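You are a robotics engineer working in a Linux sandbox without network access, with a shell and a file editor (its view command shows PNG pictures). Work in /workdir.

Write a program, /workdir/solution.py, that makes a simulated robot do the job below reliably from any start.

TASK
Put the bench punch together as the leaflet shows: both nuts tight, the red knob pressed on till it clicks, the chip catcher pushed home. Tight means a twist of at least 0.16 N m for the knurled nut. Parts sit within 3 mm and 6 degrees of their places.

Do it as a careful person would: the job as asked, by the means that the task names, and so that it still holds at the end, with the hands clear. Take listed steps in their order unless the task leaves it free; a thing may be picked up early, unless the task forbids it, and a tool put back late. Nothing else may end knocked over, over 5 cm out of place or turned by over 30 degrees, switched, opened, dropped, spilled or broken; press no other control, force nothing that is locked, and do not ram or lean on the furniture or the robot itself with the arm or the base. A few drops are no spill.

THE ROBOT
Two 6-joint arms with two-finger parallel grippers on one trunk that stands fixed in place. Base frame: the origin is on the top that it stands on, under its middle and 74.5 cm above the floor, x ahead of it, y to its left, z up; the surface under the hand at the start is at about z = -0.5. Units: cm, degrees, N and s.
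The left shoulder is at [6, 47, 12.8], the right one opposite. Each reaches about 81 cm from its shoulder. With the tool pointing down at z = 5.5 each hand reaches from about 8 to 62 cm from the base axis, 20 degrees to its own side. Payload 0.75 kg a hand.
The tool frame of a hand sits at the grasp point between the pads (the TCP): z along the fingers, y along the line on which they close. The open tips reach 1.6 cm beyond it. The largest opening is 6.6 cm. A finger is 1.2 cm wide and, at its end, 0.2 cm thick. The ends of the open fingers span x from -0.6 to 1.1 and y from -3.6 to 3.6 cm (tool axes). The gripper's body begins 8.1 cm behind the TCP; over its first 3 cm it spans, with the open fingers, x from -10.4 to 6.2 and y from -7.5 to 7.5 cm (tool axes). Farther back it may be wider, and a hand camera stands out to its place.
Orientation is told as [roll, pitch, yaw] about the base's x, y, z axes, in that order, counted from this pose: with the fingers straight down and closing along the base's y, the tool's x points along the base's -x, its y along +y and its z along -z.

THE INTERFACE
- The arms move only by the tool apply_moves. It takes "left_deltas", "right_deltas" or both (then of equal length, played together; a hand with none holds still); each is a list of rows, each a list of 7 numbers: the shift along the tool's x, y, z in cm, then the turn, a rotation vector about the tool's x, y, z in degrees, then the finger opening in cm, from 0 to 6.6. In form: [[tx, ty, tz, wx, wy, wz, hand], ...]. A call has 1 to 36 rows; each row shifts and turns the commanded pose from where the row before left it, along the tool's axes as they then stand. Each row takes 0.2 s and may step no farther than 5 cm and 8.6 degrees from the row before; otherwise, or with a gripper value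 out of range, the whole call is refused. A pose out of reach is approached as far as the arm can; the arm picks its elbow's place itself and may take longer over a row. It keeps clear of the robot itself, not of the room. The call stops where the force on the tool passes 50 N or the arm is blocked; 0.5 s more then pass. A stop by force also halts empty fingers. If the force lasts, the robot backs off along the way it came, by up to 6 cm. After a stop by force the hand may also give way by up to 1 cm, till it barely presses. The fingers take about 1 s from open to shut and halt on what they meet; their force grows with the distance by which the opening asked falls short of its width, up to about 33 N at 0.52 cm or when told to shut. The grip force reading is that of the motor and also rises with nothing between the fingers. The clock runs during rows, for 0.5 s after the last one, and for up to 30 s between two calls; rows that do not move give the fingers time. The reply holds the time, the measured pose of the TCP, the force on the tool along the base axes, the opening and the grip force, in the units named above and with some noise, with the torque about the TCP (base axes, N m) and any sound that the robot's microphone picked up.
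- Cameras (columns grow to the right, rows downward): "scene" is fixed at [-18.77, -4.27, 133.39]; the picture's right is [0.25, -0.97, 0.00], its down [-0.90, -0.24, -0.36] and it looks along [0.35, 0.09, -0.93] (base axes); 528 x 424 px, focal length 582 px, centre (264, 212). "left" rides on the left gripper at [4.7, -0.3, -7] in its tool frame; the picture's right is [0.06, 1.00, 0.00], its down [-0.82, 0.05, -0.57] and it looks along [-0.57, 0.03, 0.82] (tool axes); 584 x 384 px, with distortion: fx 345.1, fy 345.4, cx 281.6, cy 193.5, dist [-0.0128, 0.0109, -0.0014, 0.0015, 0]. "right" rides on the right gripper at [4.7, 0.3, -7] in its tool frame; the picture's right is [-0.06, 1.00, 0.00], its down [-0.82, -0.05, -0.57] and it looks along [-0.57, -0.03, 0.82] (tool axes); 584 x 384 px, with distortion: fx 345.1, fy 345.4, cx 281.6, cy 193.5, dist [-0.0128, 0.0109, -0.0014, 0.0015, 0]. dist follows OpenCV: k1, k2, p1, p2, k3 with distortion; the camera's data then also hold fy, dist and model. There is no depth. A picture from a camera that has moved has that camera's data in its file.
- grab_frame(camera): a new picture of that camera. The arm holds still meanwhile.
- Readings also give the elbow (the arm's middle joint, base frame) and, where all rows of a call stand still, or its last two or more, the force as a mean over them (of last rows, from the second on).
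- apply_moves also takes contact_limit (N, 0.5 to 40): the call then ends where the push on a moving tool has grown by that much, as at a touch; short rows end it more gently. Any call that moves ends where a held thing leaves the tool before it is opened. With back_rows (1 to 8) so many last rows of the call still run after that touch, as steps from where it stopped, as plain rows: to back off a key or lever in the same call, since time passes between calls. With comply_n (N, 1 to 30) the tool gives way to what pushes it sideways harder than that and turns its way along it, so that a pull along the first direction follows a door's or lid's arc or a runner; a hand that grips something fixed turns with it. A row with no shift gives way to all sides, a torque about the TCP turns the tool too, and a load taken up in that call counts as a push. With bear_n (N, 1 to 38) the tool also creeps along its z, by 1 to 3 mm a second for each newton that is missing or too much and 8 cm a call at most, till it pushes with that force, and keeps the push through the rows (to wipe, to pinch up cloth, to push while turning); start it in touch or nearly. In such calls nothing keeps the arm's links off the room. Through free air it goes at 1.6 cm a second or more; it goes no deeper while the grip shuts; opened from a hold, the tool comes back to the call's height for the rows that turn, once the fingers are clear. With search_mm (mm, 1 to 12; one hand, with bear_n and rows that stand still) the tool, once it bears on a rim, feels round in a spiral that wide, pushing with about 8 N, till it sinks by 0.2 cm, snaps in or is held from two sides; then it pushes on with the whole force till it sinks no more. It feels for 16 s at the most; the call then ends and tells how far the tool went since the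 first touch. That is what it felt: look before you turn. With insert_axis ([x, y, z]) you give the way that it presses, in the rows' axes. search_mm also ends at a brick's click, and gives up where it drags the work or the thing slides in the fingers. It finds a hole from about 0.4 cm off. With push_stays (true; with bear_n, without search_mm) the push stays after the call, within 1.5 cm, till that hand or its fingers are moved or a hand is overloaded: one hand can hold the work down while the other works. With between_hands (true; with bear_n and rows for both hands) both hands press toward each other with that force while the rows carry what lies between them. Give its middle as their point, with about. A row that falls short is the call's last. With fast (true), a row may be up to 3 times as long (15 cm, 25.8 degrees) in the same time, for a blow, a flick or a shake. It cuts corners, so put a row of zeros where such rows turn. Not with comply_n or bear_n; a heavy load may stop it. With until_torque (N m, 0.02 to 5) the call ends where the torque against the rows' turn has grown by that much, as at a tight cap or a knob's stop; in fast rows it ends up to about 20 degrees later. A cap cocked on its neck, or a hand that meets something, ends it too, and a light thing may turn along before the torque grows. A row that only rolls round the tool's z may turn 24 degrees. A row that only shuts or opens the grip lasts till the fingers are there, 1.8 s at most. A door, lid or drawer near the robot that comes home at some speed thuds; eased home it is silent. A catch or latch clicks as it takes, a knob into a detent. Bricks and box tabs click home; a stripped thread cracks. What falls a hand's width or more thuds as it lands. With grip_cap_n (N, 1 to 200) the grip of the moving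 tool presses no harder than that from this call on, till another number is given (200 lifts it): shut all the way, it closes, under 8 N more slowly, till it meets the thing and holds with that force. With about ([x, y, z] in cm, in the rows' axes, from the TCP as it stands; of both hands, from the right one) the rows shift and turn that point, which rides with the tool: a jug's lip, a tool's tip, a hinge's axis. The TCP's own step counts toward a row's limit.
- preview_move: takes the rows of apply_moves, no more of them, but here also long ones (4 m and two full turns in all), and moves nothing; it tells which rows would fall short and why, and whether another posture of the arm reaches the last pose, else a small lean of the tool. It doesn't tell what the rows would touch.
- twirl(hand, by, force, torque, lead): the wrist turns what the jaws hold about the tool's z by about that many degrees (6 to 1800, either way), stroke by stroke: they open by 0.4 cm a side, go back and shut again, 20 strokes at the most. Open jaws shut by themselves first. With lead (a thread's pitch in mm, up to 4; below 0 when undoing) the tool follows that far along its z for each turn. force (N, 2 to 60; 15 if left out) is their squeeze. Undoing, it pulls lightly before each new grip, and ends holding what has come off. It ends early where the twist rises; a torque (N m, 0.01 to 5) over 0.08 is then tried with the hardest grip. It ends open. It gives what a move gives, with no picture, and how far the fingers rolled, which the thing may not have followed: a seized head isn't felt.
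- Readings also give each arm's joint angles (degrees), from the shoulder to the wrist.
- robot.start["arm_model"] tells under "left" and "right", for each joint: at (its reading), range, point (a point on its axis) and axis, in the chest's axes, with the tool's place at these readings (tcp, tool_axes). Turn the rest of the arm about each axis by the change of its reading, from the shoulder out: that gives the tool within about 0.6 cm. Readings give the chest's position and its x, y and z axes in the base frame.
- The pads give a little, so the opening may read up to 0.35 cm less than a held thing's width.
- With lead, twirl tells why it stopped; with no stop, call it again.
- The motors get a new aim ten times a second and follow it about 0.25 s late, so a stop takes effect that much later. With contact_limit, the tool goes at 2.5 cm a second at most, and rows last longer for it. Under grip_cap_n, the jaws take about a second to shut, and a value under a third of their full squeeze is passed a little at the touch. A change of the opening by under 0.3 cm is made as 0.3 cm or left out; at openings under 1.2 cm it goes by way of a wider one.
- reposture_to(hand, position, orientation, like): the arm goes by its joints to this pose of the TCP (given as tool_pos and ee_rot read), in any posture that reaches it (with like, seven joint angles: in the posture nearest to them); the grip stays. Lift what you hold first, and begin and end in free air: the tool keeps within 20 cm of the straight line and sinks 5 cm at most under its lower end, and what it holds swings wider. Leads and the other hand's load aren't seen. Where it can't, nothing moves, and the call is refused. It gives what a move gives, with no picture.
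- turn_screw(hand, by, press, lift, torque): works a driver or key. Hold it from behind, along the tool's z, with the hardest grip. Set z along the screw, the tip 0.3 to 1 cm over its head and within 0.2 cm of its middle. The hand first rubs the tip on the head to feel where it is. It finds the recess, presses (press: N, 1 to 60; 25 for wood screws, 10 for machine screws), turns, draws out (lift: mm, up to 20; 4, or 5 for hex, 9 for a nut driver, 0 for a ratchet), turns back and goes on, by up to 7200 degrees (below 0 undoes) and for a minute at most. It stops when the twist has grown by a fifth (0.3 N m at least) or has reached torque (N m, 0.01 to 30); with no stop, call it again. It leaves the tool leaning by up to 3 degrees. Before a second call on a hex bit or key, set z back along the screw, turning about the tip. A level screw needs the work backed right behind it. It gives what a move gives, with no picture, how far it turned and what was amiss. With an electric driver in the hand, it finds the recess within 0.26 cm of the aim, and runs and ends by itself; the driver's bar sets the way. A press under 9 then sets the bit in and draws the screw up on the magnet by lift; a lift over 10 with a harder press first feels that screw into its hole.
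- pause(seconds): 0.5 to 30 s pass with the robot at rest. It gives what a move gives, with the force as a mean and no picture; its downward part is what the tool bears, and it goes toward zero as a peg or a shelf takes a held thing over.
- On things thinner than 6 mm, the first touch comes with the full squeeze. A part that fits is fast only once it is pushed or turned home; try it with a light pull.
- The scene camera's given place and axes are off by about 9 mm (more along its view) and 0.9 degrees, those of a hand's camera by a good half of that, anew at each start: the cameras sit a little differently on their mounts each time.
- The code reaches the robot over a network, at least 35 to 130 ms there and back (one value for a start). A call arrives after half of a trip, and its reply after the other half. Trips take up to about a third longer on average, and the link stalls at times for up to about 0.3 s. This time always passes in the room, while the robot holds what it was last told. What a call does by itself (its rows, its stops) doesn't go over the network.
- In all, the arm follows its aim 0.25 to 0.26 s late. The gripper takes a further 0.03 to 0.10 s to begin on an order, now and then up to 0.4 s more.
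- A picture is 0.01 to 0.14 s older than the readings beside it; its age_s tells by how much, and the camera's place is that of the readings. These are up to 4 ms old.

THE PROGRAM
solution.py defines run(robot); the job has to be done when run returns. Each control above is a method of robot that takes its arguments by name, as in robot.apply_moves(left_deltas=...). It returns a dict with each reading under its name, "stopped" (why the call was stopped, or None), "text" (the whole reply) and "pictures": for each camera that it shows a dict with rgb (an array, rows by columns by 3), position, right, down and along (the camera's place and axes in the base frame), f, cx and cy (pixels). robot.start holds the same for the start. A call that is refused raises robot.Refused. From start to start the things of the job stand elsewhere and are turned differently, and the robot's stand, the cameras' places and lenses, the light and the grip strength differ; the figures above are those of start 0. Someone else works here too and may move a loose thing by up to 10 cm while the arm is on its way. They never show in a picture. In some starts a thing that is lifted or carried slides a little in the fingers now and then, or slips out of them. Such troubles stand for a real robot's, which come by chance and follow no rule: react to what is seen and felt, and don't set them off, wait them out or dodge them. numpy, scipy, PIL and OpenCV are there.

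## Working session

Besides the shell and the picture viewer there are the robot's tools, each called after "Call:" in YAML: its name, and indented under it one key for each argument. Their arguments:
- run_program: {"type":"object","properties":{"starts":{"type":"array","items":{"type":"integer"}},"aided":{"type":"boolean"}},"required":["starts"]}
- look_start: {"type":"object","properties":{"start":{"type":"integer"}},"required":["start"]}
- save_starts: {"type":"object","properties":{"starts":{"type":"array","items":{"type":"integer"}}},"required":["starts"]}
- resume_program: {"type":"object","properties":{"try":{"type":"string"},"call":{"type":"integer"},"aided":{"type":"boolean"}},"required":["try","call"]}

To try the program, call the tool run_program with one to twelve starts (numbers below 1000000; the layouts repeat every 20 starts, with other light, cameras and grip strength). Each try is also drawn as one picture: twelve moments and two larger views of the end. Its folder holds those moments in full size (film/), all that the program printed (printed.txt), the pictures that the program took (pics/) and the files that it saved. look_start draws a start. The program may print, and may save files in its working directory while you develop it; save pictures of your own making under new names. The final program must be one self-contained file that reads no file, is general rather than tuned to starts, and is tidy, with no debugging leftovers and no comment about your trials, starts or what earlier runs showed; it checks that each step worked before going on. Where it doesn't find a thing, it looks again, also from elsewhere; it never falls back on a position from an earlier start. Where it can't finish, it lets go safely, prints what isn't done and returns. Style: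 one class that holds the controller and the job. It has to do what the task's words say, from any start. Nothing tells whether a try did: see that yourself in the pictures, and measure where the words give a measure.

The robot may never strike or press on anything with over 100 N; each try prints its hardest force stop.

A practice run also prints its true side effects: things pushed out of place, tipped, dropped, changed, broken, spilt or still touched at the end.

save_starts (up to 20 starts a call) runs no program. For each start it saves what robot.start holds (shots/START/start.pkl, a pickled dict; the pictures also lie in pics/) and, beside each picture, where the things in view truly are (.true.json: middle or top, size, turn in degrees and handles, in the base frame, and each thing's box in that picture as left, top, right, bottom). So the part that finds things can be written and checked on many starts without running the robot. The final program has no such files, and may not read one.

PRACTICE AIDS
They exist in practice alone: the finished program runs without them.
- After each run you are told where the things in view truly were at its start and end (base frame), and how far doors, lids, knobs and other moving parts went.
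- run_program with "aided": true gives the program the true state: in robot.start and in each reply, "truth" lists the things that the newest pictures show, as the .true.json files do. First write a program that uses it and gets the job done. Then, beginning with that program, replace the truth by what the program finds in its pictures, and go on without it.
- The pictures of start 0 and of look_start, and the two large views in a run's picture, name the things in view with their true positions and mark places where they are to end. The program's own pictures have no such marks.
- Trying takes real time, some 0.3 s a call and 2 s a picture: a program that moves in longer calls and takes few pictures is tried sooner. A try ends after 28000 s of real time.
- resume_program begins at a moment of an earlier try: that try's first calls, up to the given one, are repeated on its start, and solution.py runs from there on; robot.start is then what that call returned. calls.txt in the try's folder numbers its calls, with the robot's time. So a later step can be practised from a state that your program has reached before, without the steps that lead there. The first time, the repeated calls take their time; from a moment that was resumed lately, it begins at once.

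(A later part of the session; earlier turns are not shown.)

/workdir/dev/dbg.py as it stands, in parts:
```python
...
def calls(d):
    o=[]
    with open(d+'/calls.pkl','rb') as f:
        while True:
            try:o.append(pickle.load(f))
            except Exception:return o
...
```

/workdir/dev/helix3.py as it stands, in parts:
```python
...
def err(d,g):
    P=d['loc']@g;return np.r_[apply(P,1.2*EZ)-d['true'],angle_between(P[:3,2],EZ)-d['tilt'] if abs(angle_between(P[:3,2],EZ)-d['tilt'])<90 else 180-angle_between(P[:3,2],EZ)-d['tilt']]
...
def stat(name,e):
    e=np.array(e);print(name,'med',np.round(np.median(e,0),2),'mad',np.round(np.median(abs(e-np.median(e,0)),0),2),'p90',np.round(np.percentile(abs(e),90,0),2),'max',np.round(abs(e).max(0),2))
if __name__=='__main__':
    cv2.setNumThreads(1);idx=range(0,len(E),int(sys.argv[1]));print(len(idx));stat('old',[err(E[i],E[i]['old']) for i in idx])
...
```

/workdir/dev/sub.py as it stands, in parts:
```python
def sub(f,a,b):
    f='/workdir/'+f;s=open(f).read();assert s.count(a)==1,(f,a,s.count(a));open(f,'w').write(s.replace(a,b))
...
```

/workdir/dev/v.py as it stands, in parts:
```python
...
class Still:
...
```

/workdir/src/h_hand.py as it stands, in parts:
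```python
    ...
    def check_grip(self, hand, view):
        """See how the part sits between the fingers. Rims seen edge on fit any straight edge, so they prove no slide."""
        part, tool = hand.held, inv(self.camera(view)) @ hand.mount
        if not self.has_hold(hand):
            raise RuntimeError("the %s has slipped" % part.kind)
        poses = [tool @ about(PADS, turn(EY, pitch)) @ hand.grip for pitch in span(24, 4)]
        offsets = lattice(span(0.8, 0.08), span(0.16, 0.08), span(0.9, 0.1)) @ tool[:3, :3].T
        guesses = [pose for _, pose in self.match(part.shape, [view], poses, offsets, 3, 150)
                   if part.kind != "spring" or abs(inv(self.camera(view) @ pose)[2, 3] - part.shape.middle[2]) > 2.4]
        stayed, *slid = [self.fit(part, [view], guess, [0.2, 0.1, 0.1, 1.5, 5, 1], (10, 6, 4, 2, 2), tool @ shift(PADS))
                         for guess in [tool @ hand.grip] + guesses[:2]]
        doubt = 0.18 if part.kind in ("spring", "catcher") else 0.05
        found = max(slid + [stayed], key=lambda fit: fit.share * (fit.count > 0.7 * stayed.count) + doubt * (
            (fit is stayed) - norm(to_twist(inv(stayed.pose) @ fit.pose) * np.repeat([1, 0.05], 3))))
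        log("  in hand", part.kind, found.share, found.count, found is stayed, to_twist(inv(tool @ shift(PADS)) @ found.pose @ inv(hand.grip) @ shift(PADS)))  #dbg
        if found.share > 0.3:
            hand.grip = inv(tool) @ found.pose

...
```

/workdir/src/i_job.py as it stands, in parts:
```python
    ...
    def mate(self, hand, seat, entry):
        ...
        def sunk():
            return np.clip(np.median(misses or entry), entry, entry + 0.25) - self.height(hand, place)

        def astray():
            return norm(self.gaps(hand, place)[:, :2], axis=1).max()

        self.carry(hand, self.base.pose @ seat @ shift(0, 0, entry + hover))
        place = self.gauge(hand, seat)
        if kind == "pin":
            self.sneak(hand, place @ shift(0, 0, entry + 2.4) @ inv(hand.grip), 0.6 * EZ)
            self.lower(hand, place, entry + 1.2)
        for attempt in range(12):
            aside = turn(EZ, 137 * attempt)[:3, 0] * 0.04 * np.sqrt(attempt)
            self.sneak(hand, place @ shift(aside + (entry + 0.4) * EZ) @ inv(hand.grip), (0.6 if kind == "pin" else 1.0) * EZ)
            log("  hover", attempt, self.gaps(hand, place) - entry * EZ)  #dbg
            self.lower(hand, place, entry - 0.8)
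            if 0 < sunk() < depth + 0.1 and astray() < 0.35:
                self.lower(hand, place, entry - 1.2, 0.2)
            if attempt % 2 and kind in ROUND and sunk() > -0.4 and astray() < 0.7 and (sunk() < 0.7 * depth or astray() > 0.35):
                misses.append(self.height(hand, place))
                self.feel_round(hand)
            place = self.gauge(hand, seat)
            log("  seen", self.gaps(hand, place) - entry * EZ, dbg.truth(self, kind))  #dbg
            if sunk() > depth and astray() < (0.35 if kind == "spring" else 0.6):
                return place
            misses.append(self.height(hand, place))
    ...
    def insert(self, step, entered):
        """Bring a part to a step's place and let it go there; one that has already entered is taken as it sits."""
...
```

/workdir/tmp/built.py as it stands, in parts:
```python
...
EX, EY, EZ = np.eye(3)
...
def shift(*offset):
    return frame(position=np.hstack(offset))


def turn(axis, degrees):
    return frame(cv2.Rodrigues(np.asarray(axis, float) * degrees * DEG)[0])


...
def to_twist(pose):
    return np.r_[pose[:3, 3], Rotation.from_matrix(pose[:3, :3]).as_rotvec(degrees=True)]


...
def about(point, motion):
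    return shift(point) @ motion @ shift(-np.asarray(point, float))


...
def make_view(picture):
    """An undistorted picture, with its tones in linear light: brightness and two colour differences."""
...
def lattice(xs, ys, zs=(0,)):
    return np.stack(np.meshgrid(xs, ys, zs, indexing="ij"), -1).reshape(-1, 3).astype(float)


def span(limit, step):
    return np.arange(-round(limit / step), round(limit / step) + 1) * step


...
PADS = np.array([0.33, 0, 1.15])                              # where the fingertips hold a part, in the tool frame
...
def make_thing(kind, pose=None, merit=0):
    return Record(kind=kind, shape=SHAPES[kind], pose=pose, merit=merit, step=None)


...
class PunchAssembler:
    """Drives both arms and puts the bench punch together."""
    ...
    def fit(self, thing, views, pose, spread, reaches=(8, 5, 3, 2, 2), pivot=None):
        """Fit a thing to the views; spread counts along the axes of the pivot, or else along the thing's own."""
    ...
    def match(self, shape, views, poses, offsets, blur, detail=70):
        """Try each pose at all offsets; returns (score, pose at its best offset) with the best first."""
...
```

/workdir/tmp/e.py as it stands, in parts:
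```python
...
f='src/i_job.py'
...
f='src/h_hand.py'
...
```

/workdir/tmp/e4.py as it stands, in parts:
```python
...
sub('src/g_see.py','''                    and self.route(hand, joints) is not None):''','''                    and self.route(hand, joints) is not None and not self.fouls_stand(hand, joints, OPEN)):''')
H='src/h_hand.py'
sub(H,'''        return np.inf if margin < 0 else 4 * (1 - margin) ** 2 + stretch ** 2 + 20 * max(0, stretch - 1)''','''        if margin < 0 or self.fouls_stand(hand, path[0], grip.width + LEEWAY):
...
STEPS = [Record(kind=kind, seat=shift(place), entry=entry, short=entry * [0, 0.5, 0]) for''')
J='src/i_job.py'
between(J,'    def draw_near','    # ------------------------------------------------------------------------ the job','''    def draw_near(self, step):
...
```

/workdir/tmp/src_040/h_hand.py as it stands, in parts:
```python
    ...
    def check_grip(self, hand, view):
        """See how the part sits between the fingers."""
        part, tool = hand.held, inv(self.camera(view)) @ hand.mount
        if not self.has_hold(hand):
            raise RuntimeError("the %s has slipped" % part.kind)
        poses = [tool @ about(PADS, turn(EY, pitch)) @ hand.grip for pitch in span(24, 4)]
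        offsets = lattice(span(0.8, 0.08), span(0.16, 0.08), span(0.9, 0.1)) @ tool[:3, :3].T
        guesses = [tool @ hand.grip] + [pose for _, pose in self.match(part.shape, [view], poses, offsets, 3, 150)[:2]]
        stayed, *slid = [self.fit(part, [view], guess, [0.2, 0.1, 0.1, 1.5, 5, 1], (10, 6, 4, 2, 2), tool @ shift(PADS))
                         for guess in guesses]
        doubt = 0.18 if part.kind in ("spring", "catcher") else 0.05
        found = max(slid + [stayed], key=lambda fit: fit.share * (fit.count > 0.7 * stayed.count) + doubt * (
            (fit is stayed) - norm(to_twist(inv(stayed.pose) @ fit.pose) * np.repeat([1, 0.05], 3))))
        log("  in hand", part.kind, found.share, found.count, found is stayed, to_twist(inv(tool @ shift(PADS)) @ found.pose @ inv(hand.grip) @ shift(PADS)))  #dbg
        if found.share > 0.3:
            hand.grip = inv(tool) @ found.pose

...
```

```bash
cd /workdir/dev && cat > helix5.py <<'E'
from helix3 import *
import dbg
first={}
for d in D: first.setdefault((d['run'],d['g']),d)
seen={}
for d in D:
    if d['g'] and d['run'][:3]>='037' and d['run'][:3]!='041': seen.setdefault((d['run'],d['g']),[]).append(d)
F=[x for l in seen.values() for x in l[:3]]
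C=dbg.calls('/workdir/runs/040_start61');A=PunchAssembler(Still(C[0]['reply']))
def cands(a):
    i,dz=a;d=F[i];v=make_view(dict(f=d['lens'][0,0],fy=d['lens'][1,1],cx=d['lens'][0,2]+.5,cy=d['lens'][1,2]+.5,rgb=d['rgb']));v.free=d['free'];v.hand=v.load=None;v.fixed=d['mount']
    g0=first[d['run'],d['g']]['prior'];g=shift(0,0,-dz)@g0;part=make_thing('spring')
    poses=[about(PADS,turn(EY,p))@g for p in span(24,4)];offsets=lattice(span(0.8,0.08),span(0.16,0.08),span(0.9,0.1))
    gs=[p for _,p in A.match(part.shape,[v],poses,offsets,3,150) if abs(inv(v.fixed@p)[2,3]-1.2)>2.4][:2]
    gs2=[p for _,p in A.match(part.shape,[v],[g],lattice(span(0.24,0.08),span(0.08,0.08),span(0.9,0.1)),3,150) if abs(inv(v.fixed@p)[2,3]-1.2)>2.4]
    out={}
    for name,sp,gg in (('old',[.2,.1,.1,1.5,5,1],gs),('tight',[.05,.05,.05,.5,.5,.5],gs),('nopitch',[.05,.05,.05,.3,.3,.3],gs2),('nopitch2',[.03,.05,.1,.3,.3,.3],gs2)):
        out[name]=[A.fit(part,[v],x,sp,(10,6,4,2,2),shift(PADS)) for x in [g]+gg]
    return g0,out
if __name__=='__main__':
    cv2.setNumThreads(1)
    for dz in (0,0.45):
        with Pool(2) as p: R=p.map(cands,[(i,dz) for i in range(len(F))])
        for name in R[0][1]:
          for doubt in (0.1,0.18):
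            e=[];j=0
            for d,(g0,o) in zip(F,R):
                st,*sl=o[name];f=max(sl+[st],key=lambda fit:fit.share*(fit.count>0.7*st.count)+doubt*((fit is st)-norm(to_twist(inv(st.pose)@fit.pose)*np.repeat([1,0.05],3))))
                j+=f is not st
                if d['n']-d['g']>3 and abs(d['true'][1])<2 and (d['tilt']<6 or d['tilt']>170): e.append(err(d,f.pose))
            stat('%s %s %.2f jumps %d/%d'%(dz,name,doubt,j,len(F)),e)
    stat('grasp',[err(d,g0) for d,(g0,o) in zip(F,R) if d['n']-d['g']>3 and abs(d['true'][1])<2 and (d['tilt']<6 or d['tilt']>170)])
E
python3 helix5.py
```

```text
0 old 0.10 jumps 7/133 med [-0.02 -0.    0.05 -0.26] mad [0.05 0.05 0.06 0.88] p90 [0.13 0.14 0.15 2.8 ] max [ 0.29  0.26  1.24 21.87]
0 old 0.18 jumps 0/133 med [-0.02 -0.01  0.05 -0.3 ] mad [0.05 0.05 0.06 0.84] p90 [0.13 0.15 0.15 2.43] max [0.29 0.26 1.24 3.59]
0 tight 0.10 jumps 9/133 med [-0.01 -0.    0.03 -0.06] mad [0.04 0.05 0.05 0.52] p90 [0.13 0.14 0.16 1.88] max [0.26 0.24 1.24 8.95]
0 tight 0.18 jumps 0/133 med [-0.02  0.    0.03 -0.11] mad [0.04 0.05 0.06 0.51] p90 [0.13 0.14 0.16 1.41] max [0.26 0.24 1.24 3.75]
0 nopitch 0.10 jumps 12/133 med [-0.02  0.01  0.03  0.02] mad [0.05 0.05 0.05 0.43] p90 [0.13 0.17 0.19 1.44] max [0.32 0.24 1.24 3.78]
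0 nopitch 0.18 jumps 2/133 med [-0.02  0.01  0.03  0.02] mad [0.05 0.05 0.05 0.43] p90 [0.13 0.14 0.16 1.44] max [0.26 0.24 1.24 3.78]
0 nopitch2 0.10 jumps 12/133 med [-0.02 -0.    0.04 -0.01] mad [0.05 0.06 0.07 0.43] p90 [0.15 0.15 0.19 1.44] max [0.26 0.4  1.17 3.77]
0 nopitch2 0.18 jumps 3/133 med [-0.01  0.01  0.05 -0.01] mad [0.05 0.05 0.07 0.43] p90 [0.14 0.14 0.17 1.44] max [0.24 0.23 1.17 3.77]
0.45 old 0.10 jumps 24/133 med [ 0.   -0.03  0.38  1.05] mad [0.07 0.1  0.1  1.27] p90 [ 0.24  0.4   0.55 13.16] max [ 0.45  0.72  1.62 25.71]
0.45 old 0.18 jumps 2/133 med [ 0.01 -0.01  0.44  0.67] mad [0.06 0.07 0.08 1.07] p90 [0.23 0.32 0.58 3.14] max [ 0.44  0.51  1.62 10.63]
0.45 tight 0.10 jumps 44/133 med [-0.   -0.01  0.37  0.33] mad [0.08 0.12 0.13 0.81] p90 [ 0.28  0.43  0.52 19.7 ] max [ 0.46  0.56  1.56 25.52]
0.45 tight 0.18 jumps 5/133 med [-0.01 -0.02  0.43 -0.04] mad [0.06 0.07 0.08 0.51] p90 [0.19 0.3  0.58 1.44] max [0.42 0.53 1.56 3.81]
0.45 nopitch 0.10 jumps 46/133 med [-0.01  0.01  0.36  0.07] mad [0.08 0.11 0.15 0.44] p90 [0.22 0.31 0.51 1.33] max [0.42 0.52 1.57 3.79]
0.45 nopitch 0.18 jumps 13/133 med [-0.01 -0.02  0.42  0.04] mad [0.06 0.07 0.08 0.45] p90 [0.2  0.3  0.55 1.4 ] max [0.42 0.52 1.57 3.79]
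0.45 nopitch2 0.10 jumps 51/133 med [-0.01  0.01  0.24  0.08] mad [0.07 0.09 0.21 0.46] p90 [0.2  0.25 0.46 1.34] max [0.43 0.44 1.53 3.87]
0.45 nopitch2 0.18 jumps 14/133 med [-0.01 -0.    0.38  0.07] mad [0.06 0.07 0.09 0.48] p90 [0.16 0.23 0.49 1.37] max [0.43 0.44 1.45 3.87]
grasp med [-0.02 -0.    0.04  0.06] mad [0.04 0.06 0.05 0.48] p90 [0.14 0.15 0.16 1.37] max [0.25 0.24 1.22 3.78]
```

```bash
cd /workdir/dev && cat > helix6.py <<'E'
from helix3 import *
first={}
for d in D: first.setdefault((d['run'],d['g']),d)
seen={}
for d in E:
    if d['g'] and d['run'][:3]>='037' and d['run'][:3]!='041': seen.setdefault((d['run'],d['g']),[]).append(d)
for k,l in seen.items():
    z=[err(d,first[k]['prior'])[2] for d in l]
    if max(map(abs,z))>0.22: print(k,[d['n'] for d in l][:5],np.round(z,2))
print(len(seen))
E
python3 helix6.py
```

```text
('039_start53', 200) [204, 211, 219] [-0.   -0.11 -0.24]
('039_start58', 316) [320, 327, 335] [-0.   -0.12 -0.27]
('039_start58', 503) [508, 516, 524] [1.22 0.42 0.39]
('040_start61', 457) [461, 468, 476, 484, 493] [-0.44 -0.56 -0.51 -0.49 -0.54 -0.57 -0.53 -0.57 -0.51 -0.57]
('040_start63', 240) [244, 251] [-0.01 -0.23]
43
```

```bash
cd /workdir && cp tmp/src_040/h_hand.py src/h_hand.py && cat > tmp/e.py <<'E'
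import sys; sys.path.insert(0,'dev')
from sub import *
f='src/h_hand.py'
sub(f,'''        """See how the part sits between the fingers."""
''','''        """See how the part sits between the fingers. A spring's coils look too much alike for that."""
''')
sub(f,'''            raise RuntimeError("the %s has slipped" % part.kind)
''','''            raise RuntimeError("the %s has slipped" % part.kind)
        if part.kind == "spring":
            return
''')
sub(f,'''0.18 if part.kind in ("spring", "catcher") else 0.05''','''0.18 if part.kind == "catcher" else 0.05''')
f='src/i_job.py'
sub(f,'''        for attempt in range(12):
''','''        for attempt in range(6 if kind == "spring" else 12):
''')
sub(f,'''            if 0 < sunk() < depth + 0.1 and astray() < 0.35:
''','''            if kind != "spring" and 0 < sunk() < depth + 0.1 and astray() < 0.35:
''')
E
python3 tmp/e.py; sed -n '/def feel_round/,/def slide_down/p' src/i_job.py; awk '$1>=820 && $1<=865' runs/040_start71/log.txt | grep -vE "sneak|preview|bear" | cut -c1-150 | head -24; python3 build.py dev x_full
```

```text
    def feel_round(self, hand):
        """Have the robot feel round for the hole. That leaves its aim unknown, until a stop at a touch resets it."""
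        if self.send(hand, [hand.aim] * 3, True, bear_n=4, search_mm=4, insert_axis=(-self.tool(hand)[2, :3]).tolist()):
            self.send(hand, [self.reach(hand, shift(0, 0, -0.1 * row) @ forward(hand.chain, hand.aim)) for row in range(1, 21)],
                      True, contact_limit=0.5)

    def mate(self, hand, seat, entry):
        """Offer the held part up to its hole or post, a little differently each time, until it sinks in."""
        kind, misses = hand.held.kind, []
        depth, hover = {"spring": (0.2, 1.8), "nut": (0.2, 1.8), "pin": (0.45, 3.6)}.get(kind, (0.4, 1.8))

        def sunk():
            return np.clip(np.median(misses or entry), entry, entry + 0.25) - self.height(hand, place)

        def astray():
            return norm(self.gaps(hand, place)[:, :2], axis=1).max()

        self.carry(hand, self.base.pose @ seat @ shift(0, 0, entry + hover))
        place = self.gauge(hand, seat)
        if kind == "pin":
            self.sneak(hand, place @ shift(0, 0, entry + 2.4) @ inv(hand.grip), 0.6 * EZ)
            self.lower(hand, place, entry + 1.2)
        for attempt in range(6 if kind == "spring" else 12):
            aside = turn(EZ, 137 * attempt)[:3, 0] * 0.04 * np.sqrt(attempt)
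            self.sneak(hand, place @ shift(aside + (entry + 0.4) * EZ) @ inv(hand.grip), (0.6 if kind == "pin" else 1.0) * EZ)
            log("  hover", attempt, self.gaps(hand, place) - entry * EZ)  #dbg
            self.lower(hand, place, entry - 0.8)
            if kind != "spring" and 0 < sunk() < depth + 0.1 and astray() < 0.35:
                self.lower(hand, place, entry - 1.2, 0.2)
            if attempt % 2 and kind in ROUND and sunk() > -0.4 and astray() < 0.7 and (sunk() < 0.7 * depth or astray() > 0.35):
                misses.append(self.height(hand, place))
                self.feel_round(hand)
            place = self.gauge(hand, seat)
            log("  seen", self.gaps(hand, place) - entry * EZ, dbg.truth(self, kind))  #dbg
            if sunk() > depth and astray() < (0.35 if kind == "spring" else 0.6):
                return place
            misses.append(self.height(hand, place))
            self.glide(hand, shift(0, 0, 0.9) @ self.tool(hand), 0.3)
        raise RuntimeError("the %s would not go in" % kind)

    def slide_down(self, hand, seat, place):
 821  1365  124   hover 0 [-0.01 0.01 0.50]
 822  1369  124   down 0.42 [-0.03 -0.04 0.83]
 823  1369  124   in hand nut 0.90 71.87 True [-0.01 0.00 0.00 0.02 1.26 -0.00]
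 823  1369  125   base 0.61 269.04 True [0.00 0.15 0.06 -0.02 -0.10 0.08]
 823  1369  125   seen [-0.02 -0.04 -0.45] TRUE [-10.22 0.06 11.50]t0 y-1 [10.22 0.04 12.20]t0 y13 base [-0.34 0.16 -0.04]
 827  1380  125   in hand nut 0.77 56.86 False [-0.32 -0.10 0.07 0.28 -20.93 0.02]
 827  1380  125   stroke [0.01 0.52 0.83] TRUE [-10.13 -0.15 11.50]t0 y0 [10.23 0.14 12.20]t0 y-146 base [-0.34 -0.04 -0.04]
 829  1385  125   back [-0.00 0.67 -0.26] 0.07
 833  1392  125   back [-0.04 0.00 -0.06] -0.09
 834  1393  125   gripped nut 2.52 2.64
 839  1406  125   in hand nut 0.67 49.55 True [-0.01 0.03 0.11 0.08 -1.13 -0.01]
 839  1406  125   stroke [-0.02 0.54 0.74] TRUE [-10.13 -0.15 11.50]t0 y0 [10.23 0.14 12.10]t0 y-112 base [-0.34 -0.04 -0.04]
 841  1411  125   back [-0.14 -0.02 -0.10] 0.06
 842  1412  125   gripped nut 2.57 2.64
 847  1428  125   in hand nut 0.61 45.23 True [0.02 -0.03 0.07 0.16 -0.59 0.05]
 847  1428  125   stroke [0.01 0.53 0.67] TRUE [-10.23 -0.14 11.50]t0 y0 [10.13 0.15 12.00]t0 y-79 base [-0.44 -0.04 -0.04]
 849  1434  125   back [-0.20 -0.10 -0.11] 0.09
 853  1441  125   back [0.09 0.12 -0.14] 0.05
 854  1442  125   gripped nut 2.51 2.64
 859  1457  126   in hand nut 0.89 72.23 False [-0.06 -0.00 0.11 -0.46 23.12 -0.09]
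 859  1457  126   stroke [0.03 0.33 0.35] TRUE [-10.23 -0.14 11.50]t0 y0 [10.13 0.15 11.80]t0 y-46 base [-0.44 -0.04 -0.04]
 861  1462  126   back [0.02 0.22 -0.04] 0.13
 865  1469  126   back [0.10 0.02 -0.11] -0.05
1932 lines
```

```bash
cd /workdir && wc -l src/*.py && cat build.py && ls runs | tail -8
```

```text
    83 src/a_math.py
   245 src/b_edges.py
   104 src/c_arm.py
   128 src/d_parts.py
   277 src/f_move.py
   457 src/g_see.py
   221 src/h_hand.py
   410 src/i_job.py
  1925 total
"""build.py            -> final solution.py (no debug lines)
   build.py dev [exp]  -> solution.py with logging, run() taken from dev/<exp>.py"""
import sys,glob
def text(dev):
    s=''.join(open(f).read() for f in sorted(glob.glob('/workdir/src/*.py')))
    if dev: return "import os,sys;os.environ['OPENBLAS_NUM_THREADS']='1';sys.path.insert(0,'/workdir/dev');import dbg;from dbg import log;"+s
    return ''.join(l for l in s.splitlines(True) if not l.rstrip().endswith('#dbg'))
if __name__=='__main__':
    dev=len(sys.argv)>1
    s=text(dev)
    if dev: s+='\n\n'+open('/workdir/dev/%s.py'%(sys.argv[2] if len(sys.argv)>2 else 'x_full')).read()
    compile(s,'solution.py','exec');open('/workdir/solution.py','w').write(s);print(len(s.splitlines()),'lines')
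039_start59
040_start61
040_start62
040_start63
040_start69
040_start71
040_start78
041_start61
```

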